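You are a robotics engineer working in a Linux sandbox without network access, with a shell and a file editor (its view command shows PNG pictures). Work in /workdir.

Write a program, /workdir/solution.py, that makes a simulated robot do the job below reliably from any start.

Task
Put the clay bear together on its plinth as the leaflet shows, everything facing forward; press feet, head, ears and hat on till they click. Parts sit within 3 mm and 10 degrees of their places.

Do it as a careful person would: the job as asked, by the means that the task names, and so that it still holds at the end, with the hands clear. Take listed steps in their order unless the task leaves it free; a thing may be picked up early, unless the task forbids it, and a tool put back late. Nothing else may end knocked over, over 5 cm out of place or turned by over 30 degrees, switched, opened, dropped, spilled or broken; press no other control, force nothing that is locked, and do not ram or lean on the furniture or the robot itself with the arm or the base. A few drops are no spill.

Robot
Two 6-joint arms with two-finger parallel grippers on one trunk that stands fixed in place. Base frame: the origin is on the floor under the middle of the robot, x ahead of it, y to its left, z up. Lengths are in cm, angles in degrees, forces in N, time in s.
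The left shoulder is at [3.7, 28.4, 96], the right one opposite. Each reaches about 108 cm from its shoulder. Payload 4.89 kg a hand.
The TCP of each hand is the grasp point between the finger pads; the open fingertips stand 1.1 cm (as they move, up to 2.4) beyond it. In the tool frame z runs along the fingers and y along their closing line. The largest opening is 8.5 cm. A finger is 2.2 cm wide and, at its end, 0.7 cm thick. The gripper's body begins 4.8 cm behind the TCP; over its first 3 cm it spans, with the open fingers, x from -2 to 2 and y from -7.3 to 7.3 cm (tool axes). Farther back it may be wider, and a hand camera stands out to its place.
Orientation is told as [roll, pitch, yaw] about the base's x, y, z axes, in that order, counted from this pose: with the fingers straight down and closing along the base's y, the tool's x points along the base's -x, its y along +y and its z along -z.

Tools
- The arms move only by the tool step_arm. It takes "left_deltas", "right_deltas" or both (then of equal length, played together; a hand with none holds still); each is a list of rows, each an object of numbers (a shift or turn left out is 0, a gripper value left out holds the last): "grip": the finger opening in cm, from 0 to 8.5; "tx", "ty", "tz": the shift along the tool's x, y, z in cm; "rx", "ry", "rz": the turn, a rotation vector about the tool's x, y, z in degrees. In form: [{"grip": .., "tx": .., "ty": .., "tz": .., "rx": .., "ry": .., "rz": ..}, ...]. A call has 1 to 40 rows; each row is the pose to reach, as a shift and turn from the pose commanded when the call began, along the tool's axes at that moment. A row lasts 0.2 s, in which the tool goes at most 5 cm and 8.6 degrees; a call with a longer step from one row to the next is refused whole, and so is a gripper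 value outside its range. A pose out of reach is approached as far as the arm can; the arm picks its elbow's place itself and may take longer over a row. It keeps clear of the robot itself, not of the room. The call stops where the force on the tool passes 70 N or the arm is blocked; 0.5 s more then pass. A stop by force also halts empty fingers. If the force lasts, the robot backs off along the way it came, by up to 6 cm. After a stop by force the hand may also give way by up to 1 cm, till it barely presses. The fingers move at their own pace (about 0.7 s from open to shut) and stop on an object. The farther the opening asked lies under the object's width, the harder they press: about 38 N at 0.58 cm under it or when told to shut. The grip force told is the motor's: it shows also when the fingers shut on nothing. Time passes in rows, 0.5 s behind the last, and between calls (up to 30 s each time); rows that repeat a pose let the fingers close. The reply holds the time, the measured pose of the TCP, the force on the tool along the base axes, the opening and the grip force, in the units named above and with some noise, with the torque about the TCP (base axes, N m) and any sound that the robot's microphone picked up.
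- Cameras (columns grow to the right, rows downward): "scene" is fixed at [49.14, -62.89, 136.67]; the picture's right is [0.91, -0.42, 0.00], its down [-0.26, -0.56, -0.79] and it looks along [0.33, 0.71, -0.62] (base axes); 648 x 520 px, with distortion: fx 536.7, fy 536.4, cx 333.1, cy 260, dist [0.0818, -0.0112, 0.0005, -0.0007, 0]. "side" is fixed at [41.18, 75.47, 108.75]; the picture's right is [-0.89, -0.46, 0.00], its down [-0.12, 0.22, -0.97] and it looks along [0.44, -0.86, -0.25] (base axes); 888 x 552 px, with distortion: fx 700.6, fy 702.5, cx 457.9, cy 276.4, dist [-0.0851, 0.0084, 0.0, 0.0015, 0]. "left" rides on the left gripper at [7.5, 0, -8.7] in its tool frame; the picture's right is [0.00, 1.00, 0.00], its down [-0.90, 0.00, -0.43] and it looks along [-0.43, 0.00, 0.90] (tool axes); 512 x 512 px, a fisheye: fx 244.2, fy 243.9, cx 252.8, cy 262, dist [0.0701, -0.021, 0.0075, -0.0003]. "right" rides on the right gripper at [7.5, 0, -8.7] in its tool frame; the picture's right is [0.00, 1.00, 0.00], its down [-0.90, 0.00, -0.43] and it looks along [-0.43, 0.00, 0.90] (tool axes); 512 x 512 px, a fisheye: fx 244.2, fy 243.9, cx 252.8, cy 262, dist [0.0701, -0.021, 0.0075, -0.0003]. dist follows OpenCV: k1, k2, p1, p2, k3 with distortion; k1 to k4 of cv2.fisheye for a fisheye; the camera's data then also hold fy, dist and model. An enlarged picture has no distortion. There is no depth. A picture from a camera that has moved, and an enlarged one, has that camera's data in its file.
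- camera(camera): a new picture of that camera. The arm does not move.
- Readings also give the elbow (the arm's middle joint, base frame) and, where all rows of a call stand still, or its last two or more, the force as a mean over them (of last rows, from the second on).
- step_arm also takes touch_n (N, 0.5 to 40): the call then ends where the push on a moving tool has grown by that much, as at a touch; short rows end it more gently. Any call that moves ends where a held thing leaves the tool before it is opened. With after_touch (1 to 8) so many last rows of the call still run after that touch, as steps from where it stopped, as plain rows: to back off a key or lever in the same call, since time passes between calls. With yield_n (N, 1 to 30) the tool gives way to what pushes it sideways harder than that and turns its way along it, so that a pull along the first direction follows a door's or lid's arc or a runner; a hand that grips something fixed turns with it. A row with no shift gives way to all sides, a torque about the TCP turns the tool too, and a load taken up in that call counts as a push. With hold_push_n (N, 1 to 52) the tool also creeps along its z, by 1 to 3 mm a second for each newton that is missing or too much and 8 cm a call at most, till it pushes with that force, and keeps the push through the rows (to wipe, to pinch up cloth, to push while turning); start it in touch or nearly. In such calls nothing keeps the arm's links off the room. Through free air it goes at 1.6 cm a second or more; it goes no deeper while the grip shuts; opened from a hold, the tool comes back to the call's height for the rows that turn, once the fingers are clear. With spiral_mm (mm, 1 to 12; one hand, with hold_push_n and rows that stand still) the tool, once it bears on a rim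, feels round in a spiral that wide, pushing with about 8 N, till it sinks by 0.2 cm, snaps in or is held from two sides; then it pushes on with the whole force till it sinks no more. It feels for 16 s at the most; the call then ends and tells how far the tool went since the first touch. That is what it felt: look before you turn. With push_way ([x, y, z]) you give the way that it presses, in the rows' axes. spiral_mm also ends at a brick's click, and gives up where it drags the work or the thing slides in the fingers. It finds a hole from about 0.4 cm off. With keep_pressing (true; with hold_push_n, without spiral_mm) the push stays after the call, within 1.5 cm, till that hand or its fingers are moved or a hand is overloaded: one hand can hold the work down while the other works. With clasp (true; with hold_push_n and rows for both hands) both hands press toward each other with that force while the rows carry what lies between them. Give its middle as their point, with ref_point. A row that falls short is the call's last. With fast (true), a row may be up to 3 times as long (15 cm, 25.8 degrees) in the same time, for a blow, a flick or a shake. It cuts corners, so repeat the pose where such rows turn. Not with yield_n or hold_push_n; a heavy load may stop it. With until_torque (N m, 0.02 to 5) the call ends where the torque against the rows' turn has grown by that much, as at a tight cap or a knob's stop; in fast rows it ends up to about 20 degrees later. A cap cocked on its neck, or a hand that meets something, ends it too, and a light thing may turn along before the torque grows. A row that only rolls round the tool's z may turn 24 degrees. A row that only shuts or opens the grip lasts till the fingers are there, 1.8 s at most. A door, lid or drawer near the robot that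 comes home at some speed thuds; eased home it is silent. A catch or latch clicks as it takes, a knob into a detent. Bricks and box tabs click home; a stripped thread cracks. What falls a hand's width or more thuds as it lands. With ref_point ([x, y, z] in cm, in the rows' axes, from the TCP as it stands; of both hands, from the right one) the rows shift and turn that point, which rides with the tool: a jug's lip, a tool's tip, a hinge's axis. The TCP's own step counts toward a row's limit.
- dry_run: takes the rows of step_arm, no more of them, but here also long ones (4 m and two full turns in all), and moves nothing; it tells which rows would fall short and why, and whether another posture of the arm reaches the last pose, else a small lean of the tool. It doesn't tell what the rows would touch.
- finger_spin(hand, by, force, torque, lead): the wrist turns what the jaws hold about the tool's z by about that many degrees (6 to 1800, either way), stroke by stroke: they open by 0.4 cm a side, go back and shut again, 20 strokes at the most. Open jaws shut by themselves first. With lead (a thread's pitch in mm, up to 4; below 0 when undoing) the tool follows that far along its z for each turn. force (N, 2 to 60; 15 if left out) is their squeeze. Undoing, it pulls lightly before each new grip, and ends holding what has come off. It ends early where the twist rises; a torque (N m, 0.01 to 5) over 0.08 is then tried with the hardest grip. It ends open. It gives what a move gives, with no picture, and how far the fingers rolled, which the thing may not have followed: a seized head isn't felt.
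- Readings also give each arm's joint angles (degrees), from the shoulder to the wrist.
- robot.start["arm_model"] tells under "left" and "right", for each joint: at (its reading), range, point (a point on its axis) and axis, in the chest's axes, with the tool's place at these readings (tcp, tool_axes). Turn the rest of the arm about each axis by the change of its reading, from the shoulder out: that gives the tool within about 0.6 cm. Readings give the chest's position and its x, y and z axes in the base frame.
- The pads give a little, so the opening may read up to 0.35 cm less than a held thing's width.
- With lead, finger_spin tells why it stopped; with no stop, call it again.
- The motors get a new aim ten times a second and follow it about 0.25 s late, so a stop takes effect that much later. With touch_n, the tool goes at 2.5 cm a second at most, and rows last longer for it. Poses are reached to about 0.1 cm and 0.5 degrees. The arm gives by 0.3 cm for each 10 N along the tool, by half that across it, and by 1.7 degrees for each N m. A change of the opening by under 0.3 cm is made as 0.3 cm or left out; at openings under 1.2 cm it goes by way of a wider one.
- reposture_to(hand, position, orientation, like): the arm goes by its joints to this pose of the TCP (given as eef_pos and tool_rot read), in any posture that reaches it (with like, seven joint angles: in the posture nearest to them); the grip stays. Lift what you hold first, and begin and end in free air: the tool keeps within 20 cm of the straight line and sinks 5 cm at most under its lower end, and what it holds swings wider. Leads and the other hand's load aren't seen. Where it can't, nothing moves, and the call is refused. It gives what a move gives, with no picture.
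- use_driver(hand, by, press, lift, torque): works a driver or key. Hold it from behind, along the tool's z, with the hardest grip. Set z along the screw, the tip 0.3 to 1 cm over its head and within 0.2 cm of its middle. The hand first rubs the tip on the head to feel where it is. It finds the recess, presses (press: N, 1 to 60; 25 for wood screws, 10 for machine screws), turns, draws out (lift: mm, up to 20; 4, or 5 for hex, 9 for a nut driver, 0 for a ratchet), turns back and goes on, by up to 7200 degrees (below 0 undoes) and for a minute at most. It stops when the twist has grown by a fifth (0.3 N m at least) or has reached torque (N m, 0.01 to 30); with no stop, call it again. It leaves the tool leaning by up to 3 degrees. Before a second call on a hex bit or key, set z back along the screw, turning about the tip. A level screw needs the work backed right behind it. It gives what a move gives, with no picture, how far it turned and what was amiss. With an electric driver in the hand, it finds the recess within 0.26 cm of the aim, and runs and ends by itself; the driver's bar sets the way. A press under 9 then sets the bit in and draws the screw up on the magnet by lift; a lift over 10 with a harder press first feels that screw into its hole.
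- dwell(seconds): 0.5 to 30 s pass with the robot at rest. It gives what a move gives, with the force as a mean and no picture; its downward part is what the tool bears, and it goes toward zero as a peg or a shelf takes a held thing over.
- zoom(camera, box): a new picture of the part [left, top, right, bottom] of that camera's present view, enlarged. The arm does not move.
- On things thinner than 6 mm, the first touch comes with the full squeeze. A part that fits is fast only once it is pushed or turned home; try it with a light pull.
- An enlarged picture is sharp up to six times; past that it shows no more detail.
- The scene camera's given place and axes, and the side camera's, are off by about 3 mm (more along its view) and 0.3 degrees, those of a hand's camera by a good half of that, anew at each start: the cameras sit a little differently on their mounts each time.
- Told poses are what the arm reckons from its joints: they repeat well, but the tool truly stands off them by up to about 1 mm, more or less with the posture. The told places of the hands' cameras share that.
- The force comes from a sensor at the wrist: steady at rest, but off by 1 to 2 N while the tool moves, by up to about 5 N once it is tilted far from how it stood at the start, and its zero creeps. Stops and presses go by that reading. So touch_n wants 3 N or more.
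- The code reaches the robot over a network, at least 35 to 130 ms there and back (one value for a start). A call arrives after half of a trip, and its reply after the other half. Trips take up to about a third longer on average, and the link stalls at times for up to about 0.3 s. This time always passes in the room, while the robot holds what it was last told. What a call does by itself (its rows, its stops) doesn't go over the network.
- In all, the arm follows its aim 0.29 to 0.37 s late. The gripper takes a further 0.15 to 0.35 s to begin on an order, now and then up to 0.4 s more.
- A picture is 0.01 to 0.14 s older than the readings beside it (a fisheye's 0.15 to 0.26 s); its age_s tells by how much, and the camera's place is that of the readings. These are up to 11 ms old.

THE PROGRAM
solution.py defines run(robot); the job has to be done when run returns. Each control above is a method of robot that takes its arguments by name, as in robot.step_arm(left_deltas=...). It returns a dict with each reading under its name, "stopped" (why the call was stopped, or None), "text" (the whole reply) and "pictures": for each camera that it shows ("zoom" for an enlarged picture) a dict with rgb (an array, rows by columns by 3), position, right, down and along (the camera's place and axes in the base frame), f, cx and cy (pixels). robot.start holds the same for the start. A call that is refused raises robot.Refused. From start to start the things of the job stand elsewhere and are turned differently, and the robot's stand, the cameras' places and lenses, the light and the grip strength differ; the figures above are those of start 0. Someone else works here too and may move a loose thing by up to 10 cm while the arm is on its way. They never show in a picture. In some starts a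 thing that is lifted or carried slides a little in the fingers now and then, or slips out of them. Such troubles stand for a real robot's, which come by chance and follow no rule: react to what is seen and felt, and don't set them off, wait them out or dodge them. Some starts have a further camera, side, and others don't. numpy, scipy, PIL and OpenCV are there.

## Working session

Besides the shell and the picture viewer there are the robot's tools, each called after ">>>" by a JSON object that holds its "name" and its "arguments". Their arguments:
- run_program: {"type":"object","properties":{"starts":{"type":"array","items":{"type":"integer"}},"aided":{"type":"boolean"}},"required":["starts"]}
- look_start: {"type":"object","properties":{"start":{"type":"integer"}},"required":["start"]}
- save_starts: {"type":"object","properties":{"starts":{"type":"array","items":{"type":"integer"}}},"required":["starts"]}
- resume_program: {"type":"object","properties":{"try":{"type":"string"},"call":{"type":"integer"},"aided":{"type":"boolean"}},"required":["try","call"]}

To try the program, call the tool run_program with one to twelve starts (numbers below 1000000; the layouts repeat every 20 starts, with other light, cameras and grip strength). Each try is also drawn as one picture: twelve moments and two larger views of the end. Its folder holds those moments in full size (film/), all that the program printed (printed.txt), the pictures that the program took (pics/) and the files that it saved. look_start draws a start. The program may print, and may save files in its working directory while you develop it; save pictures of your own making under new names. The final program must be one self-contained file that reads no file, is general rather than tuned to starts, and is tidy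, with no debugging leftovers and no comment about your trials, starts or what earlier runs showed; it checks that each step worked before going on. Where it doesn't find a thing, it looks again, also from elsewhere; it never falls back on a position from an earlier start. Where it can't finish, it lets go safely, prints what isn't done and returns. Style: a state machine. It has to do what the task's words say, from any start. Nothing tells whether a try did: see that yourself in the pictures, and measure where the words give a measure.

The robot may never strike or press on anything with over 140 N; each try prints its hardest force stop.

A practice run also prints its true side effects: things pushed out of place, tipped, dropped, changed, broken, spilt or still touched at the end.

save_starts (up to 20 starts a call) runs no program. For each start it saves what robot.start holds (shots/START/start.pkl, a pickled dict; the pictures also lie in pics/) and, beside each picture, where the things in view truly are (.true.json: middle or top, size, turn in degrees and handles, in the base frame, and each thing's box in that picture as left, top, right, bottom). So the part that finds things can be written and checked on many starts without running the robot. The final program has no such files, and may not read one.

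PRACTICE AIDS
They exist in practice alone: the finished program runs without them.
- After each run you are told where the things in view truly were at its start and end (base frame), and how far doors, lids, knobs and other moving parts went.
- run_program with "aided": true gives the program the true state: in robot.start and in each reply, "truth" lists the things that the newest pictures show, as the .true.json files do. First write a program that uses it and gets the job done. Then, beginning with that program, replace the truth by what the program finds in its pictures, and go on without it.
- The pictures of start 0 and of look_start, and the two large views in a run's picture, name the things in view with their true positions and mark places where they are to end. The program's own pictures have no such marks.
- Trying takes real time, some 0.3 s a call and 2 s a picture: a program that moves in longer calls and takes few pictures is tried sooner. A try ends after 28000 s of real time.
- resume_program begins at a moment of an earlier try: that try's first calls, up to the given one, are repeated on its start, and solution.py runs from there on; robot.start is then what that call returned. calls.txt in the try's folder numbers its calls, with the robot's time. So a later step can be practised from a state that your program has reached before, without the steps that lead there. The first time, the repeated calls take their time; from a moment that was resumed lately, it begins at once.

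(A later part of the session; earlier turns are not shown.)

```bash
cd /workdir; ls; ls src dev runs; wc -l src/*.py; cat src/i_job.py
```

```text
dev
pics
runs
shots
solution.py
src
start0
view
dev:
base.py
build.sh
c1.py
c2.py
e1.py
e2.py
ed.py
grid.py
load.py
log.py
lv.py
p1.py
p2.py
pr.sh
shapefit.py
shapefit2.py
shapefit3.py
sheet.py
sum.sh
t1.py
t2.py
t3.py
t4.py
t5.py
t6.py
truth.py
x1.py
x2.py

runs:
002_start0
003_start0
004_start0
005_start0
006_start0
007_start0
007_start1
007_start2
007_start3
007_start4
007_start5
007_start6
007_start7
007_start8
007_start9
008_start1
009_start1
010_start1
010_start2
010_start3

src:
a_geometry.py
b_shapes.py
c_robot_model.py
d_vision.py
e_finding.py
f_hand.py
g_room.py
h_planner.py
i_job.py
   113 src/a_geometry.py
   293 src/b_shapes.py
    99 src/c_robot_model.py
   292 src/d_vision.py
   200 src/e_finding.py
   105 src/f_hand.py
    96 src/g_room.py
   378 src/h_planner.py
   513 src/i_job.py
  2089 total
# ---------------------------------------------------------- the state machine

State = Enum("State", "SURVEY CALIBRATE EXAMINE CHOOSE APPROACH GRASP ALIGN INSERT SEAT PRESS RELEASE INSPECT "
                      "TAMP SET_DOWN REVIEW RECOVER FINISH DONE")

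# Where the hands look over the table from: ahead of the chest, out to the side, turned, leaning.
LOOKOUTS = ((62, 20, 0, 22), (52, 24, -15, 28), (72, 24, -25, 12), (60, 36, 0, 22), (46, 18, 0, 10))
MOST_TROUBLES, MOST_STEPS = 16, 420
TOLERANCE_CM, TOLERANCE_DEGREES = 0.3, 10
ENTERED = 0.35


def search_pattern(spacing):
    """A honeycomb of points round the origin, the nearest first."""
    points = [(i + j / 2, j * 0.866) for i in range(-2, 3) for j in range(-2, 3) if abs(i + j) <= 2]
    return spacing * np.array(sorted(points, key=lambda point: (round(np.hypot(*point), 1), -abs(point[0]))))


@dataclass
class Doubt:
    """A patch of colour whose part is not yet made out for sure."""
    colour: str
    at: np.ndarray
    views: list
    guess: Thing = None
    looks: int = 0


class Job:
    """Each state is a method that does one step, checks it, and gives the next state."""

    def __init__(self, robot):
        readings = dict(robot.start)
        self.robot, self.room = robot, Room()
        self.hands = [Hand(robot, side, readings) for side in ("left", "right")]
        self.planner = Planner(self.room, self.hands)
        self.plan = None
        self.doubts = []
        self.clicked = set()  # the slots whose parts were heard to click
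        self.setbacks = self.troubles = self.aims = self.reviews = 0

    def run(self):
        state = State.SURVEY
        for step in itertools.count():
            if state is State.DONE:
                return
            try:
                state = getattr(self, state.name.lower())()
            except (Trouble, self.robot.Refused) as trouble:
                print(f"{state.name.lower()}: {trouble}")
                self.troubles, self.setbacks = self.troubles + 1, self.setbacks + 1
                state = State.DONE if state is State.FINISH else State.RECOVER
            if (self.troubles > MOST_TROUBLES or step > MOST_STEPS) and state is not State.DONE:
                state = State.FINISH

    # Moving and looking

    def travel(self, hand, goal, width=None, then=()):
        """Take a hand by a free way to a pose, and on through further poses."""
        way = self.planner.route(hand, goal, hand.width if width is None else width)
        if way is None:
            raise Trouble(f"no free way for the {hand.side} hand")
        stopped = hand.follow(way + list(then), grip=None if hand.held else width)
        self.check_hold(hand)
        if stopped:
            raise Trouble(stopped)

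    def check_hold(self, hand):
        if hand.held and (not hand.pinches or abs(hand.width - self.plan.width) > 0.6):
            kind, hand.held = hand.held.kind, None
            raise Trouble(f"the {kind} has slipped")

    def make_room_for(self, hand):
        other = self.planner.other(hand)
        if distance(other.pose, other.rest) > 2:
            self.travel(other, other.rest, WIDEST)

    def look_from(self, hands, point, bearings, lean, reach, but=()):
        """Bring one of the hands to where it sees a point.  Gives that hand, or None."""
        for hand, T in self.planner.viewpoints(hands, point, bearings, lean, reach, but):
            self.make_room_for(hand)
            self.travel(hand, T, WIDEST)
            return hand
        return None

    def fit_figure(self, at, views, degrees, cm, others=()):
        """The plinth, with what is on it, fitted to the views from this place and turn on the table."""
        room = self.room
        start = pose(turn(Z, bearing(at[:3, 0])), (at[0, 3], at[1, 3], room.level or at[2, 3]))
        riders = [Thing(SLOTS[name].kind, start @ T) for name, T in room.mounted.items()]
        prior = leeway((0.05, 0.05, degrees), (cm, cm, 0.01 if room.level else cm))
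        return fit(Thing("plinth", start), views, prior, others, COARSE, riders)

    def find_figure(self, wides):
        """Find the plinth in the hands' present views, whether it has been moved or not."""
        room, found = self.room, []
        levels = [room.level] if room.level else self.robot.start["chest position"][2] + np.arange(-40, -4, 2)
        for place in plinth_places(wides, levels):
            plinth, _ = fit(Thing("plinth", pose(None, place)), wides,
                            leeway(0.1, (2, 2, 0.05 if room.level else 2)), reaches=(1.5, 1, 0.5, 0.3))
            views = [hand.close_up(plinth.corners) for hand in self.hands
                     if hand.aimed().sees(apply(plinth.pose, plinth.shape.sparse)).mean() > 0.4]
            yaws = ([bearing(room.plinth.pose[:3, 0])] if room.plinth else []) + plinth_yaws(plinth, views)
            for rank, yaw in enumerate(yaws if views else []):
                fitted, agreement = self.fit_figure(pose(turn(Z, yaw), plinth.pose[:3, 3]), views, 5, 0.5)
                unmoved = room.plinth and distance(fitted.pose, room.plinth.pose) < 0.6
                found.append((agreement - 0.02 * rank + 0.15 * bool(unmoved), fitted))
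            if max((score for score, _ in found), default=0) > 0.35:
                room.plinth = max(found, key=lambda pair: pair[0])[1]
                room.level = room.level or room.plinth.pose[2, 3]
                room.ground.append(room.plinth.pose[:3, 3])
                return
        raise Trouble("the plinth is not in sight")

    def track(self, views, name, degrees):
        """Bring the figure's pose, and that of one part of it, up to date.  Gives whether it is still there."""
        room = self.room
        plinth, agreement = self.fit_figure(room.plinth.pose, views, degrees, 0.3, room.loose)
        if agreement < 0.25 or distance(plinth.pose, room.plinth.pose) > 1:
            return False
        room.plinth = plinth
        if name != "plinth":
            part, agreement = fit(room.part(name), views, leeway((0.3, 0.3, 2), 0.03), room.figure(but=name), FINE)
            if agreement > 0.25:
                room.mounted[name] = inverse(plinth.pose) @ part.pose
        return True

    def feel_hold(self, hand, view):
        """See how the part sits in the fingers, as it may have slid.  Gives how far that was."""
        expected, view.held = hand.load(), []
        axes, others = hand.pose[:3, :3], self.room.near(expected.centre)
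        seen, agreement = fit(expected, [view], leeway(1, (0.05, 0.1, 0.05), axes), others, FINE)
        if agreement < 0.45:
            prior, options = leeway((1, 8, 1), (0.2, 0.1, 0.2), axes), [(seen, agreement + 0.08)]
            for swing, x, z in itertools.product((0, -20, 20), (0, -0.5, 0.5), (0, 0.5, -0.5)):
                if max(score for _, score in options) < 0.55:
                    guess = turned(shifted(expected.pose, axes @ (x, 0, z)), turn(axes[:, 1], swing), expected.centre)
                    options.append(fit(expected.at(guess), [view], prior, others, COARSE[1:]))
            seen, agreement = max(options, key=lambda pair: pair[1])
        if agreement < 0.3:
            raise Trouble(f"the {expected.kind} is not to be made out in the fingers")
        hand.held = seen.at(inverse(hand.pose) @ seen.pose)
        view.held = [seen]
        return length(seen.centre - expected.centre) + twist(seen.pose, expected.pose) / 20

    def level_at(self, at):
        on_plinth = length((at - self.room.plinth.pose[:3, 3])[:2]) < PLINTH_RADIUS - 0.5
        return self.room.level + PLINTH_TOP * on_plinth

    def make_out(self, doubt):
        """Settle what a patch of colour is, as far as its views allow.  Gives whether that is sure."""
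        room = self.room
        room.loose = without(room.loose, doubt.guess)
        doubt.guess = identify(doubt.views[-3:], doubt.colour, doubt.at, self.level_at(doubt.at), room.things())
        if doubt.guess:
            doubt.at = doubt.guess.centre
            room.loose.append(doubt.guess)
            room.ground.append(doubt.at)
        return bool(doubt.guess and doubt.guess.sure)

    # Getting to know the table

    def survey(self):
        """Look over the table with both hands: find the figure, the leaflets and the loose parts."""
        room = self.room
        ahead, out, yaw, lean = LOOKOUTS[max(0, self.setbacks - 1) % len(LOOKOUTS)]
        for hand in sorted(self.hands, key=lambda hand: -distance(hand.pose, hand.rest)):
            R = turn(Z, yaw * hand.outward) @ turn(Y, -lean) @ FINGERS_DOWN
            self.travel(hand, pose(R, np.add(self.robot.start["chest position"], (ahead, out * hand.outward, 10))),
                        WIDEST)
            hand.album = []
        wides = [hand.wide() for hand in self.hands]
        self.find_figure(wides)
        room.leaflets = find_leaflets(wides, room.level) or room.leaflets
        room.loose = [thing for thing in room.loose
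                      if thing.sure and lies_there(thing, wides, room.near(thing.centre, thing))]
        self.doubts, tried = [], []
        for wide in wides:
            while spot := next((spot for spot in spots(wide, room.level, room.things()) if room.lacks(spot[0])
                                and length(spot[1] - room.plinth.centre) < WORK_RADIUS
                                and all(length(spot[1] - at) > 2.5 for at in tried)), None):
                colour, at = spot
                tried.append(at)
                doubt = Doubt(colour, at, [hand.close_up(at[None], 4.5) for hand in self.hands
                                           if hand.aimed().shows_well(at)])
                if not self.make_out(doubt):
                    self.doubts.append(doubt)
        return State.CALIBRATE if self.hands[0].mount is None else State.EXAMINE

    def calibrate(self):
        """Learn how each camera sits on its hand, from the views so far and three more of the plinth."""
        room, views = self.room, []
        for hand in sorted(self.hands, key=lambda hand: -distance(hand.pose, hand.rest)):
            for yaw, lean, reach in ((40, 35, 27), (-70, 30, 24), (0, 10, 20)):
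                bearings = [share * yaw * hand.outward for share in (1, 0.7, 0.4)]
                if self.look_from([hand], room.plinth.centre, bearings, lean, reach):
                    views.append(hand.close_up(room.plinth.corners))
        things = [settled(thing, self.level_at(thing.centre)) for thing in room.loose]
        (plinth, *things), mounts = calibrate([settled(room.plinth, room.level)] + things,
                                              [hand.album for hand in self.hands])
        for hand, mount in zip(self.hands, mounts):
            for view in hand.album:
                view.correct(mount)
        if len(views) < 3 or min(fit(plinth, [view], RESTING, things, FINE)[1] for view in views) < 0.35:
            raise Trouble("the views of the plinth disagree")
        room.plinth, room.level = plinth, plinth.pose[2, 3]
        for hand, mount in zip(self.hands, mounts):
            hand.mount, hand.album = mount, []
        for old, new in zip(room.loose, things):
            old.pose = new.pose
        self.doubts = [doubt for doubt in self.doubts if not self.make_out(doubt)]
        return State.EXAMINE

    def examine(self):
        """Look from close by at a part that is not made out for sure, toward its front or back."""
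        room = self.room
        self.doubts = [doubt for doubt in self.doubts if doubt.guess or room.lacks(doubt.colour)
                       and all(length((thing.centre - doubt.at)[:2]) > 2.5 for thing in room.loose)]
        room.unclear = [doubt.at for doubt in self.doubts if not doubt.guess and doubt.colour != "yellow"]
        if not self.doubts:
            return State.CHOOSE
        doubt = min(self.doubts, key=lambda doubt: (doubt.guess is None, length(doubt.at - room.plinth.centre)))
        front = doubt.guess.pose[:3, 1] if doubt.guess else X
        seen_along = [(doubt.at - view.eye)[:2] for view in doubt.views]
        bearings = sorted(range(-110, 111, 20), key=lambda b: abs(b) / 300 - abs(heading(b) @ front)
                          + sum(angle(heading(b)[:2], along) < 25 for along in seen_along[2:]))
        hands = sorted(self.hands, key=lambda hand: -hand.outward * doubt.at[1])
        hand = self.look_from(hands, doubt.at, bearings, 35 if doubt.looks != 1 else 10, 23)
        doubt.looks += 1
        if hand:
            doubt.views.append(hand.close_up(doubt.at[None], 4.5))
        if self.make_out(doubt) or doubt.looks > (2 if doubt.guess else 0):
            self.doubts = without(self.doubts, doubt)
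        return State.EXAMINE

    # Taking a part

    def choose(self):
        """Plan the leaflet's next step."""
        due = self.room.due()
        if not due:
            return State.REVIEW
        if not any(part.kind == due[0].kind for part in self.room.loose):
            raise Trouble(f"no {due[0].kind} in sight")
        self.planner.caprice = 0.5 * max(0, self.setbacks - 1)
        self.plan = self.planner.next_move()
        if not self.plan:
            self.room.loose = [part for part in self.room.loose if part.kind != due[0].kind]
            raise Trouble(f"no way to take the {due[0].kind}")
        return State.APPROACH

    def approach(self):
        """Stop short of the part and see exactly how it lies."""
        room, plan = self.room, self.plan
        hand, part = plan.hand, plan.part
        engaged = plan.slot and room.on_peg(plan.slot, part)
        self.make_room_for(hand)
        self.travel(hand, backed(part.pose @ plan.grasp, STANDOFF),
                    plan.width + (SLACK_ON_FIGURE if engaged else SLACK_ON_TABLE))
        view, others = hand.close_up(part.corners, 1.5), room.near(part.centre, part)
        seen, agreement = fit(part, [view], LYING if engaged else RESTING, others)
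        if agreement < 0.4:
            seen, agreement = fit(part, [view], ASKEW, others, (1.0,) + COARSE)
        if agreement < 0.35 or paint_evidence(seen, view, others) < -0.2:
            room.loose = without(room.loose, part)
            raise Trouble(f"the {part.kind} is no longer as it lay")
        changed = length(seen.centre - part.centre) > 0.6 or twist(seen.pose, part.pose) > 10
        part.pose = seen.pose
        return State.CHOOSE if changed else State.GRASP

    def grasp(self):
        """Go down to the part, shut the fingers on it, and see how it sits between them."""
        room, plan = self.room, self.plan
        hand, part = plan.hand, plan.part
        T = part.pose @ plan.grasp
        room.loose = without(room.loose, part)
        hand.follow(straight(hand.pose, backed(T, 2.5), 1) + straight(backed(T, 2.5), T, 0.3) + [T] * 2, touch_n=4)
        if distance(hand.pose, T) > 0.3:
            raise Trouble(f"something is in the fingers' way to the {part.kind}")
        hand.grip(0)
        if not hand.pinches or abs(hand.width - plan.width) > 0.4:
            raise Trouble(f"the fingers did not shut on the {part.kind}")
        seen, agreement = fit(part, [hand.close_up(part.corners)], RESTING, room.near(part.centre))
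        held = (seen if agreement > 0.25 else part).pose @ inverse(plan.symmetry if plan.slot else np.eye(4))
        hand.held, hand.clicked, self.aims = part.at(inverse(hand.pose) @ held), False, 0
        if plan.slot and room.on_peg(plan.slot, part):
            return State.SEAT
        hand.line(shifted(hand.pose, LIFT * Z))
        self.check_hold(hand)
        return State.ALIGN if plan.slot else State.SET_DOWN

    # Putting it on

    def entry(self, gap):
        """The pose of the tool that holds the part this far before the tip of its peg."""
        slot = self.plan.slot
        return shifted(self.plan.hand.placing(self.room.seat(slot)), -(slot.travel + gap) * self.room.way(slot))

    def depth(self):
        """How far the held part is on its peg."""
        return self.plan.slot.travel - self.room.misfit(self.plan.slot, self.plan.hand.load())[0]

    def look_at_joint(self):
        """A picture of the held part and the figure."""
        hand = self.plan.hand
        return hand.close_up(np.vstack([hand.load().corners, self.room.part(self.plan.slot.parent).corners]))

    def align(self):
        """Sight the peg past the held part, then bring the part to just before it and look again."""
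        room, hand, slot = self.room, self.plan.hand, self.plan.slot
        self.aims += 1
        sighting = self.planner.sighting(hand, slot) if self.aims < 6 and self.planner.can_mount(hand, slot) else None
        if sighting is None:
            return State.SET_DOWN
        self.travel(hand, sighting)
        far = self.look_at_joint()
        slid = self.feel_hold(hand, far)
        if not self.track([far], slot.parent, 2):
            self.find_figure([each.wide() for each in self.hands])
            return State.ALIGN
        if slid > 0.5:
            return State.ALIGN
        hover = self.entry(0.4)
        self.travel(hand, self.entry(HOVER), then=straight(self.entry(HOVER), hover, 0.4) + [hover] * 2)
        near = self.look_at_joint()
        if self.feel_hold(hand, near) > 0.5 or not self.track([far, near], slot.parent, 0.05):
            hand.line(self.entry(HOVER))
            return State.ALIGN
        return State.INSERT

    def insert(self):
        """Feel for the peg with light pecks round the place that was seen."""
        room, hand, slot = self.room, self.plan.hand, self.plan.slot
        sideways = slot.way @ Z > -0.5
        for a, b in search_pattern(0.2 if slot.travel > 1 and not sideways else 0.14)[:7 if self.aims < 2 else 19]:
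            way, across = room.way(slot), unit(np.cross(room.way(slot), hand.load().centre - hand.aimed().eye))
            before = shifted(self.entry(0.3), a * np.cross(across, way) + b * across)
            goal = shifted(before, (0.9 if sideways else 1.4) * way)
            hand.line(before, 0.3)
            hand.follow(straight(before, goal, 0.13) + [goal], touch_n=4 if sideways else 7)
            self.check_hold(hand)
            if sideways and not self.track([self.look_at_joint()], slot.parent, 1):
                break
            if self.depth() > ENTERED:
                return State.SEAT
        hand.line(shifted(hand.pose, -(HOVER + max(0, self.depth())) * room.way(slot)), 0.5)
        return State.ALIGN

    def seat(self):
        """Slide the part along its peg till it meets its seat."""
        hand, slot = self.plan.hand, self.plan.slot
        way, to_go = self.room.way(slot), slot.travel - self.depth()
        sideways = slot.way @ Z > -0.5
        if to_go > 0.2 or sideways:
            close = shifted(hand.pose, max(0, to_go - 0.7) * way)
            goal = shifted(hand.pose, (to_go + (0.12 if sideways else 0.6)) * way)
            hand.follow(straight(hand.pose, close, 0.4) + straight(close, goal, 0.13) + [goal] * 2,
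                        touch_n=4 if sideways else 7)
        return State.PRESS if slot.clicks else State.RELEASE

    def push_to_click(self, hand, way, to_go):
        """Push harder and harder till there is a click."""
        seated = shifted(hand.pose, to_go * way)
        for force in (18, 26, 34):
            if not hand.clicked:
                hand.line(shifted(seated, (0.4 + 0.06 * force) * way), 0.12, touch_n=force)

    def press(self):
        slot = self.plan.slot
        self.push_to_click(self.plan.hand, self.room.way(slot), slot.travel - self.depth())
        return State.RELEASE

    def let_go(self, hand, slack):
        """Open the fingers a little and draw them back.  Gives the part where it was let go."""
        part, hand.held = hand.load(), None
        hand.grip(hand.width + slack)
        hand.line(backed(hand.pose, STANDOFF), 0.5, touch_n=8)
        return part

    def release(self):
        room, hand, slot = self.room, self.plan.hand, self.plan.slot
        part = self.let_go(hand, SLACK_ON_FIGURE)
        (self.clicked.add if hand.clicked else self.clicked.discard)(slot.name)
        room.note(slot, part, seated=hand.clicked)
        return State.INSPECT

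    def measure(self, slot, views):
        """A mounted part as the views show it, or None if it is not there."""
        room = self.room
        starts = [room.part(slot.name), Thing(slot.kind, room.seat(slot))]
        prior = leeway(4, (0.05, 0.05, 0.15) if slot.way @ Z else 0.15)
        part, agreement = max((fit(start, views, prior, room.figure(but=slot.name)) for start in starts),
                              key=lambda pair: pair[1])
        return part if agreement > 0.25 else None

    def judge(self, slot, part):
        """Keep a part as mounted if it sits right; else it counts as loose again.  Gives whether it sits right."""
        room = self.room
        to_go, beside, turned_by = room.misfit(slot, part) if part else (np.inf,) * 3
        if np.hypot(to_go, beside) < 0.8 * TOLERANCE_CM and turned_by < 0.7 * TOLERANCE_DEGREES:
            room.note(slot, part, seated=True)
            return True
        del room.mounted[slot.name]
        if not part or not room.on_peg(slot, part):
            raise Trouble(f"the {slot.name} is not on its peg")
        print(f"the {slot.name} is {10 * to_go:.1f} mm short and {turned_by:.0f} degrees off")
        part.sure, self.setbacks = True, self.setbacks + 1
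        room.loose.append(part)
        return False

    def inspect(self):
        """See whether the part that was just let go sits where it should."""
        room, hand, slot = self.room, self.plan.hand, self.plan.slot
        view = hand.close_up(np.vstack([room.part(slot.name).corners, room.part(slot.parent).corners]))
        self.track([view], slot.parent, 0.3)
        if self.judge(slot, self.measure(slot, [view])):
            if slot.clicks and slot.name not in self.clicked:
                return State.TAMP
            print(f"the {slot.name} is on")
            self.setbacks = 0
        return State.CHOOSE

    def tamp(self):
        """Press from above, with shut fingers, on a part that has not clicked in the grip."""
        slot = self.plan.slot
        part = self.room.part(slot.name)
        hand, T = self.planner.pressing(part, self.room.space(but=slot.name, fine=True))
        if hand:
            self.make_room_for(hand)
            self.travel(hand, shifted(T, LIFT * Z), 0)
            hand.clicked = False
            hand.line(shifted(T, -0.8 * Z), 0.2, touch_n=5)
            self.push_to_click(hand, -Z, self.room.misfit(slot, part)[0])
            hand.line(shifted(T, LIFT * Z))
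        if not hand or not hand.clicked:
            del self.room.mounted[slot.name]
            part.sure = True
            self.room.loose.append(part)
            raise Trouble(f"the {slot.name} has not clicked")
        self.clicked.add(slot.name)
        print(f"the {slot.name} is on")
        return State.CHOOSE

    def set_down(self):
        """Lay the held part on the table."""
        room, plan = self.room, self.plan
        hand = plan.hand
        self.feel_hold(hand, hand.close_up(hand.load().corners))
        goal = self.planner.setting_down(hand, None if plan.slot else plan.goal)
        if goal is None:
            raise Trouble(f"no place for the {hand.held.kind}")
        self.lower(hand, hand.placing(goal))
        part = settled(self.let_go(hand, SLACK_ON_TABLE), room.level)
        room.loose.append(part)
        self.setbacks += bool(plan.slot)
        return State.CHOOSE

    def lower(self, hand, T):
        """Bring the hand over a pose and down till it, or what it holds, meets the table."""
        self.travel(hand, shifted(T, LIFT * Z))
        above = shifted(T, 0.8 * Z)
        hand.follow(straight(hand.pose, above, 0.5) + straight(above, shifted(T, -0.1 * Z), 0.13)
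                    + [shifted(T, -0.1 * Z)] * 2, touch_n=3)

    # The end, and mishaps

    def review(self):
        """Look at the whole figure from two sides and measure every part."""
        room, views = self.room, []
        for hand in sorted(self.hands, key=lambda hand: -distance(hand.pose, hand.rest)):
            bearings = [-yaw * hand.outward for yaw in (35, 20, 50, 0)]
            if self.look_from([hand], room.part("collar").centre, bearings, 45, 27, but=SHAPES):
                views.append(hand.close_up(np.vstack([thing.corners for thing in room.figure()])))
        if not self.track(views, "plinth", 2):
            raise Trouble("the figure has been moved")
        self.reviews += 1
        parts = {slot: self.measure(slot, views) for slot in SLOTS.values()}
        right = [self.judge(slot, part) for slot, part in parts.items()]
        return State.FINISH if all(right) or self.reviews > 3 else State.CHOOSE

    def free(self, hand):
        """Leave a hand empty and drawn back, with what it held on the table if there is a way there."""
        if hand.held and hand.pinches:
            try:
                goal = self.planner.setting_down(hand)
                if goal is not None:
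                    self.lower(hand, hand.placing(goal))
            except Trouble:
                hand.line(shifted(hand.pose, (self.room.level - hand.pose[2, 3]) * Z), 0.4, touch_n=4)
        hand.held = None
        if distance(hand.pose, hand.rest) > 2 and hand.width < WIDEST - 0.3:
            hand.grip(hand.width + SLACK_ON_TABLE)
            if hand.arm.solve(backed(hand.pose, 4)) is not None:
                hand.line(backed(hand.pose, 4), 0.5, touch_n=8)

    def recover(self):
        for hand in self.hands:
            self.free(hand)
        return State.SURVEY

    def finish(self):
        """Say what is not done, if anything, and take the hands away."""
        missing = [name for name in SLOTS if name not in self.room.mounted]
        print("Not done: " + ", ".join(missing) if missing else "The bear is put together.")
        for hand in sorted(self.hands, key=lambda hand: -distance(hand.pose, hand.rest)):
            if missing:
                self.free(hand)
            self.travel(hand, hand.rest, WIDEST)
        return State.DONE


def run(robot):
    Job(robot).run()
```

```bash
cd /workdir; cat src/a_geometry.py src/b_shapes.py
```

```text
"""Put the clay bear together on its plinth, in the order of the leaflet.

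Every part has a measured 3D shape.  Its pose, on the table, in the fingers or on
the figure, comes from fitting that shape's outline to the hand cameras' pictures.
A planner picks the arm, the grip and a free way; a state machine runs the steps.

Lengths are in cm, angles in degrees unless a name says otherwise, poses are 4x4.
A part's own frame has x across, -y to its front and z up from its underside.
"""
import copy
import itertools
from dataclasses import dataclass
from enum import Enum

import cv2
import numpy as np
from scipy.linalg import block_diag
from scipy.ndimage import gaussian_filter1d
from scipy.spatial import ConvexHull
from scipy.spatial.distance import cdist
from scipy.spatial.transform import Rotation

# ------------------------------------------------------------------ geometry

X, Y, Z = np.eye(3)


def rotation(vector_rad):
    return cv2.Rodrigues(np.asarray(vector_rad, float))[0]


def rotation_vector(R):
    return Rotation.from_matrix(R[:3, :3]).as_rotvec()


def turn(axis, degrees):
    return rotation(np.radians(degrees) * np.asarray(axis, float))


def pose(R=None, at=(0, 0, 0)):
    T = np.eye(4)
    if R is not None:
        T[:3, :3] = R
    T[:3, 3] = at
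    return T


def inverse(T):
    return pose(T[:3, :3].T, -T[:3, :3].T @ T[:3, 3])


def apply(T, points):
    return np.asarray(points) @ T[:3, :3].T + T[:3, 3]


def shifted(T, by):
    return pose(T[:3, :3], T[:3, 3] + by)


def backed(T, cm):
    """A pose of the tool, drawn back along its fingers."""
    return shifted(T, -cm * T[:3, 2])


def turned(T, R, about):
    return pose(R @ T[:3, :3], about + R @ (T[:3, 3] - about))


def length(v):
    return float(np.linalg.norm(v))


def unit(v):
    return np.asarray(v, float) / (length(v) + 1e-12)


def angle(a, b):
    return float(np.degrees(np.arccos(np.clip(unit(a) @ unit(b), -1, 1))))


def twist(A, B):
    """The angle of the turn that takes pose A to pose B."""
    return float(np.degrees(np.arccos(np.clip((np.sum(A[:3, :3] * B[:3, :3]) - 1) / 2, -1, 1))))


def aligning(a, b):
    """The shortest turn that takes direction a to direction b."""
    return turn(unit(np.cross(a, b)), angle(a, b))


def between(A, B, share):
    R = A[:3, :3] @ rotation(share * rotation_vector(A[:3, :3].T @ B[:3, :3]))
    return pose(R, A[:3, 3] + share * (B[:3, 3] - A[:3, 3]))


def distance(A, B):
    return length(A[:3, 3] - B[:3, 3])


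def straight(A, B, cm):
    """The poses on the line from A to B, at most so many cm apart."""
    n = int(max(distance(A, B) / cm, twist(A, B) / 5)) + 1
    return [between(A, B, (i + 1) / n) for i in range(n)]


def heading(degrees):
    return turn(Z, degrees)[:, 0]


def bearing(v):
    return float(np.degrees(np.arctan2(v[1], v[0])))


# -------------------------------------------------------------------- shapes

class Solid:
    """A convex piece.  Its ink names the colour channel in which it stands out."""

    def __init__(self, ink, points):
        self.ink, self.points = ink, np.asarray(points, float)
        self.planes = np.unique(ConvexHull(self.points).equations.round(5), axis=0)
        self.centre = (self.points.min(0) + self.points.max(0)) / 2
        self.radius = float(np.linalg.norm(self.points - self.centre, axis=1).max())

    def moved(self, T):
        return Solid(self.ink, apply(T, self.points))

    def hides(self, points, eye, shrink):
        """Which points have this piece between them and the eye."""
        rays = eye - points
        off = np.linalg.norm(np.cross(self.centre - points, rays), axis=1)
        near = off < (self.radius + 0.1) * np.linalg.norm(rays, axis=1)
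        hidden = np.zeros(len(points), bool)
        if near.any():
            height = points[near] @ self.planes[:, :3].T + self.planes[:, 3] + shrink
            rate = rays[near] @ self.planes[:, :3].T + 1e-12
            meet = -height / rate
            hidden[near] = np.where(rate < 0, meet, 0).max(1) < np.where(rate > 0, meet, 1).min(1)
        return hidden

    def skin(self, step):
        """Points spread over the surface, about a step apart."""
        corners = self.points[ConvexHull(self.points).simplices]
        found = []
        for a, b, c in corners:
            n = int(max(length(b - a), length(c - a), length(c - b)) / step * 1.5) + 1
            i, j = np.triu_indices(n + 1)
            found.append(a + np.outer(i, b - a) / n + np.outer(n - j, c - a) / n)
        found = np.vstack(found)
        return found[np.unique((found / step).round(), axis=0, return_index=True)[1]]


@dataclass
class Mark:
    """A painted patch or the mouth of a hole: its rim, and points inside with their areas."""
    ink: str
    painted: bool
    rim: np.ndarray
    rim_normals: np.ndarray
    inside: np.ndarray
    inside_normals: np.ndarray
    areas: np.ndarray


class Shape:
    def __init__(self, solids, marks=(), step=0.25):
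        self.solids, self.marks = solids, list(marks)
        self.points = np.vstack([s.points for s in solids])
        self.centre = (self.points.min(0) + self.points.max(0)) / 2
        self.radius = float(np.linalg.norm(self.points - self.centre, axis=1).max())
        self.skin = np.vstack([s.skin(step) for s in solids])
        self.corners = self.points[ConvexHull(self.points).vertices]
        self.sparse = self.skin[np.unique((self.skin / 0.9).round(), axis=0, return_index=True)[1]]

    def unpainted(self):
        shape = copy.copy(self)
        shape.marks = [mark for mark in self.marks if not mark.painted]
        return shape


def oval(a, b, power, sides):
    t = np.arange(sides) * 2 * np.pi / sides
    r = (abs(np.cos(t)) ** power + abs(np.sin(t)) ** power) ** (-1 / power)
    return np.c_[a * r * np.cos(t), b * r * np.sin(t)]


def loft(a, b, power, profile, sides=40):
    """A rounded-oval section, scaled at each height as the profile's (z, scale) pairs say."""
    section = oval(a, b, power, sides)
    return np.vstack([np.c_[section * scale, np.full(sides, z)] for z, scale in profile])


def block(centre, half, yaw=0):
    return np.array(list(itertools.product((-1, 1), repeat=3))) * half @ turn(Z, yaw).T + centre


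def peg(radius, height):
    return loft(radius, radius, 2, [(0, 1), (height - 0.08, 1), (height, 1 - 0.06 / radius)], 20)


def patch(solid, facing, across, z, half_across, half_z, painted=True):
    """An elliptic mark on the side of the solid that faces this way."""
    facing = np.asarray(facing, float)
    side = abs(np.cross(Z, facing))
    planes = solid.planes[solid.planes[:, :3] @ facing > 0.01]

    def onto(flat):
        base = np.outer(flat[:, 0] + across, side) + np.outer(flat[:, 1] + z, Z)
        out = -(base @ planes[:, :3].T + planes[:, 3]) / (planes[:, :3] @ facing)
        return base + np.outer(out.min(1) + 0.012, facing), planes[out.argmin(1), :3]

    rim = oval(half_across, half_z, 2, 28)
    inside, normals = onto(np.vstack([rim[::2] * 0.8, rim[::3] * 0.5, rim[::7] * 0.2]))
    areas = np.pi * half_across * half_z / len(inside) / np.maximum(normals @ facing, 0.4)
    return Mark("-red", painted, *onto(rim), inside, normals, areas)


def mouth(ink, outline, z, facing):
    """The mouth of a hole in a flat top or underside."""
    rim = np.c_[outline, np.full(len(outline), z)]
    normals = np.tile(facing, (len(rim), 1))
    areas = np.full(len(rim), ConvexHull(outline).volume / len(rim))
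    return Mark(ink, False, rim, normals, rim * (0.6, 0.6, 1), normals, areas)


PLINTH_RADIUS, PLINTH_TOP, POST_TOP, POST_Y = 6.4, 1.8, 10.3, 0.4
FOOT_PEG, FOOT_PEG_HEIGHT = (2.2, -3.92), 0.72
BODY_HEIGHT, BODY_SIDE, DOWEL_Z, DOWEL_END = 5.6, 2.8, 4.1, 4.8
ARM_HOLE_Z, ARM_HALF = 2.8, 0.7
COLLAR_HEIGHT, HEAD_HEIGHT, HEAD_PEG_X, HEAD_PEG_HEIGHT = 0.9, 4.6, 2.1, 0.69
LEAFLET_HALF, LEAFLET_SLOPE = 21, np.array([0, 13.5, 26.45])


def make_shapes():
    square = np.array([(-0.48, -0.48), (0.48, -0.48), (0.48, 0.48), (-0.48, 0.48)])
    post = np.vstack([block((0, POST_Y, z), (half, half, 0))
                      for z, half in ((PLINTH_TOP, 0.45), (POST_TOP - 0.2, 0.45), (POST_TOP, 0.31))])
    disc = loft(PLINTH_RADIUS, PLINTH_RADIUS, 2,
                [(0, 0.975), (0.16, 1), (PLINTH_TOP - 0.16, 1), (PLINTH_TOP, 0.975)], 80)
    plinth = Shape([Solid("-light", disc), Solid("any", post)]
                   + [Solid("light", peg(0.28, FOOT_PEG_HEIGHT) + (s * FOOT_PEG[0], FOOT_PEG[1], PLINTH_TOP))
                      for s in (-1, 1)], step=0.35)

    lump = Solid("red", loft(1.3, 1.6, 2.38, [
        (0, 0.9), (0.08, 0.965), (0.21, 1), (0.95, 1), (1.2, 0.977), (1.45, 0.9), (1.65, 0.776),
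        (1.8, 0.626), (1.9, 0.47), (1.96, 0.31), (2, 0.08)]))
    foot = Shape([lump], [patch(lump, -Y, 0, 0.61, 0.505, 0.365), patch(lump, -Y, 0, 1.315, 0.18, 0.19),
                          patch(lump, -Y, -0.54, 1.165, 0.18, 0.19), patch(lump, -Y, 0.54, 1.165, 0.18, 0.19),
                          mouth("-red", oval(0.31, 0.31, 2, 20), 0, -Z)])

    trunk = Solid("red", loft(BODY_SIDE, 2.4, 2.32, [(0, 0.825), (1, 1), (4.63, 0.993), (BODY_HEIGHT, 0.757)], 56))
    dowels = [Solid("any", peg(0.28, DOWEL_END - 2.75) @ turn(Y, 90 * s).T + (2.75 * s, 0, DOWEL_Z)) for s in (-1, 1)]
    body = Shape([trunk] + dowels, [patch(trunk, -Y, 0, 2.555, 2.015, 2.07),
                                    mouth("-red", square, BODY_HEIGHT, Z), mouth("-red", square, 0, -Z)], step=0.3)

    limb = Solid("red", loft(0.71, 1.15, 2.97, [
        (0, 0.8), (0.1, 0.95), (0.3, 0.995), (0.6, 1), (3, 0.92), (3.3, 0.885), (3.55, 0.783),
        (3.75, 0.616), (3.85, 0.46), (3.9, 0.22)]))
    arm = Shape([limb], [patch(limb, s * X, 0, 0.91, 0.6, 0.57) for s in (-1, 1)]
                + [patch(limb, s * X, 0, ARM_HOLE_Z, 0.355, 0.355, painted=False) for s in (-1, 1)])

    ring = loft(2.1, 2.1, 2, [(0, 0.94), (0.13, 1), (0.77, 1), (COLLAR_HEIGHT, 0.94)], 56)
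    collar = Shape([Solid("blue", ring), Solid("yellow", block((0, -2.56, 0.45), (0.31, 0.39, 0.25)))]
                   + [Solid("blue", block((0.93 * s, -2.33, 0.45), (0.57, 0.4, 0.38), -5.4 * s)) for s in (-1, 1)],
                   [mouth("-blue", square, COLLAR_HEIGHT, Z), mouth("-blue", square, 0, -Z)])

    skull = Solid("red", loft(3.5, 2.3, 2.8, [
        (0, 0.635), (0.04, 0.724), (0.16, 0.815), (0.36, 0.892), (0.61, 0.95), (0.9, 0.987), (1.22, 1),
        (3.76, 1), (3.99, 0.992), (4.19, 0.97), (4.36, 0.934), (4.49, 0.886), (4.57, 0.83), (HEAD_HEIGHT, 0.764)], 56))
    head = Shape([skull] + [Solid("-red", peg(0.25, HEAD_PEG_HEIGHT) + (s * HEAD_PEG_X, 0, HEAD_HEIGHT))
                            for s in (-1, 0, 1)],
                 [patch(skull, -Y, 1.31 * s, 2.75, 0.745, 0.47) for s in (-1, 1)]
                 + [patch(skull, -Y, 2.025 * s, 1.61, 0.49, 0.39) for s in (-1, 1)]
                 + [mouth("-red", square, 0, -Z)], step=0.3)

    lobe = Solid("red", loft(0.985, 0.67, 2.47, [
        (0, 0.935), (0.95, 1), (1.25, 0.975), (1.5, 0.875), (1.68, 0.742), (1.83, 0.563), (1.93, 0.37), (1.98, 0.17)]))
    ear = Shape([lobe], [patch(lobe, -Y, 0, 0.945, 0.54, 0.558), mouth("-red", oval(0.28, 0.28, 2, 20), 0, -Z)], step=0.2)

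    t = np.linspace(0.15, np.pi - 0.15, 8)
    hat = Shape([Solid("yellow", loft(0.9, 0.9, 2, [(0, 1), (1.03, 1), (3.05, 0.195)], 36)),
                 Solid("-yellow", loft(0.415, 0.415, 2, np.c_[3.3 - 0.415 * np.cos(t), np.sin(t)], 16))],
                [mouth("-yellow", oval(0.28, 0.28, 2, 20), 0, -Z)], step=0.2)

    board = block((0, 0.1, 0), (LEAFLET_HALF, 0.1, 0))
    leaflet = Shape([Solid("any", np.vstack([board, board + LEAFLET_SLOPE]))], step=1.2)
    return dict(plinth=plinth, foot=foot, body=body, arm=arm, collar=collar, head=head, ear=ear, hat=hat,
                leaflet=leaflet)


SHAPES = make_shapes()


@dataclass(eq=False)
class Thing:
    kind: str
    pose: np.ndarray
    shape: Shape = None
    sure: bool = False

    def __post_init__(self):
        self.shape = self.shape or SHAPES[self.kind]

    @property
    def centre(self):
        return apply(self.pose, self.shape.centre)

    @property
    def corners(self):
        return apply(self.pose, self.shape.corners)

    def at(self, T):
        return Thing(self.kind, T, self.shape, self.sure)


def without(things, one):
    return [thing for thing in things if thing is not one]


@dataclass(frozen=True, eq=False)
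class Slot:
    """A peg on a parent: its root, the way a part goes onto it, its length, and the mouth of the part's hole."""
    name: str
    kind: str
    parent: str
    root: tuple
    way: np.ndarray
    travel: float
    clicks: bool
    mouth: tuple = (0, 0, 0)

    @property
    def seat(self):
        return pose(None, np.subtract(self.root, self.mouth))

    @property
    def tip(self):
        return self.root - self.travel * self.way


def leaflet_steps():
    """The slots in the leaflet's order.  Left and right are the bear's own."""
    sides = (("left", 1), ("right", -1))

    def on_post(kind, z, clicks=False):
        return [Slot(kind, kind, "plinth", (0, POST_Y, z), -Z, POST_TOP - z, clicks)]

    def on_head(name, kind, x):
        return Slot(name, kind, "head", (x, 0, HEAD_HEIGHT), -Z, HEAD_PEG_HEIGHT, True)

    return ([Slot(side + " foot", "foot", "plinth", (s * FOOT_PEG[0], FOOT_PEG[1], PLINTH_TOP), -Z,
                  FOOT_PEG_HEIGHT, True) for side, s in sides]
            + on_post("body", PLINTH_TOP)
            + [Slot(side + " arm", "arm", "body", (s * BODY_SIDE, 0, DOWEL_Z), -s * X, DOWEL_END - BODY_SIDE,
                    False, (-s * ARM_HALF, 0, ARM_HOLE_Z)) for side, s in sides]
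            + on_post("collar", PLINTH_TOP + BODY_HEIGHT)
            + on_post("head", PLINTH_TOP + BODY_HEIGHT + COLLAR_HEIGHT, clicks=True)
            + [on_head(side + " ear", "ear", s * HEAD_PEG_X) for side, s in sides]
            + [on_head("hat", "hat", 0)])


SLOTS = {slot.name: slot for slot in leaflet_steps()}
COLOURS = dict(foot="red", body="red", arm="red", head="red", ear="red", collar="blue", hat="yellow")
FRONTED = ("foot", "body", "head", "ear")

# The directions in a part that can point down when it lies about, the likeliest first.
HAT_FLANK = turn(X, 12) @ Y
RESTS = dict(foot=(-Z, Z, X, -X, Y, -Y), body=(-Z, Z, Y, -Y), arm=(-Z, X, Y), head=(-Z, Y, -Y, X, -X, Z),
             ear=(Y, -Y, -Z, X, -X), collar=(-Z,), hat=(HAT_FLANK, Y, -Z))

# Those on which it is safe to lay it down.
STEADY = dict(foot=(-Z, X, -X), body=(-Z, Y, -Y), arm=(-Z, X), head=(-Z, Y, -Y), ear=(-Z, Y), collar=(-Z,),
              hat=(-Z, HAT_FLANK))

# The turns that leave a part looking the same.
HALF_TURN = pose(turn(Z, 180))
SYMMETRIES = {kind: [np.eye(4)] for kind in COLOURS}
SYMMETRIES["arm"] = [np.eye(4), HALF_TURN]
SYMMETRIES["hat"] = [pose(turn(Z, a)) for a in range(0, 360, 90)]

# How a part can be held: the closing axis, the width, and the heights on its axis that the pads should cover.
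GRIPS = dict(foot=[(X, 2.6, (0.5, 0.75, 0.95)), (Y, 3.2, (0.5, 0.75, 0.95))],
             body=[(Y, 4.8, (3.1, 3.8, 4.5)), (X, 5.6, (1.4, 2.0, 2.6))],
             arm=[(Y, 2.25, (1.8, 2.3, 2.8)), (X, 1.4, (1.8, 2.3, 2.8))],
             collar=[(X, 4.2, (0.45, 0.6, 0.75))],
             head=[(Y, 4.6, (2.2, 2.9, 3.6)), (X, 7.0, (1.8, 2.5, 3.2))],
             ear=[(X, 1.97, (0.85, 1.0, 1.15)), (Y, 1.34, (0.85, 1.0, 1.15))],
             hat=[(X, 1.8, (0.5, 0.75, 1.0))])


def resting(kind, down, yaw, x, y, level):
    """A part that lies on a level with this direction of it down and its middle over x, y."""
    shape = SHAPES[kind]
    R = turn(Z, yaw) @ (turn(X, 180) if down @ Z > 0.99 else aligning(down, -Z))
    middle = R @ shape.centre
    return Thing(kind, pose(R, (x - middle[0], y - middle[1], level - (shape.corners @ R[2]).min())))


def settled(thing, level):
    """A part that is let go on a level, once it has tipped onto its nearest side."""
    down = min(RESTS.get(thing.kind, [-Z]), key=lambda down: thing.pose[2, :3] @ down)
    pivot = thing.corners[thing.corners[:, 2].argmin()]
    thing = thing.at(turned(thing.pose, aligning(thing.pose[:3, :3] @ down, -Z), pivot))
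    return thing.at(shifted(thing.pose, (level - thing.corners[:, 2].min()) * Z))
```

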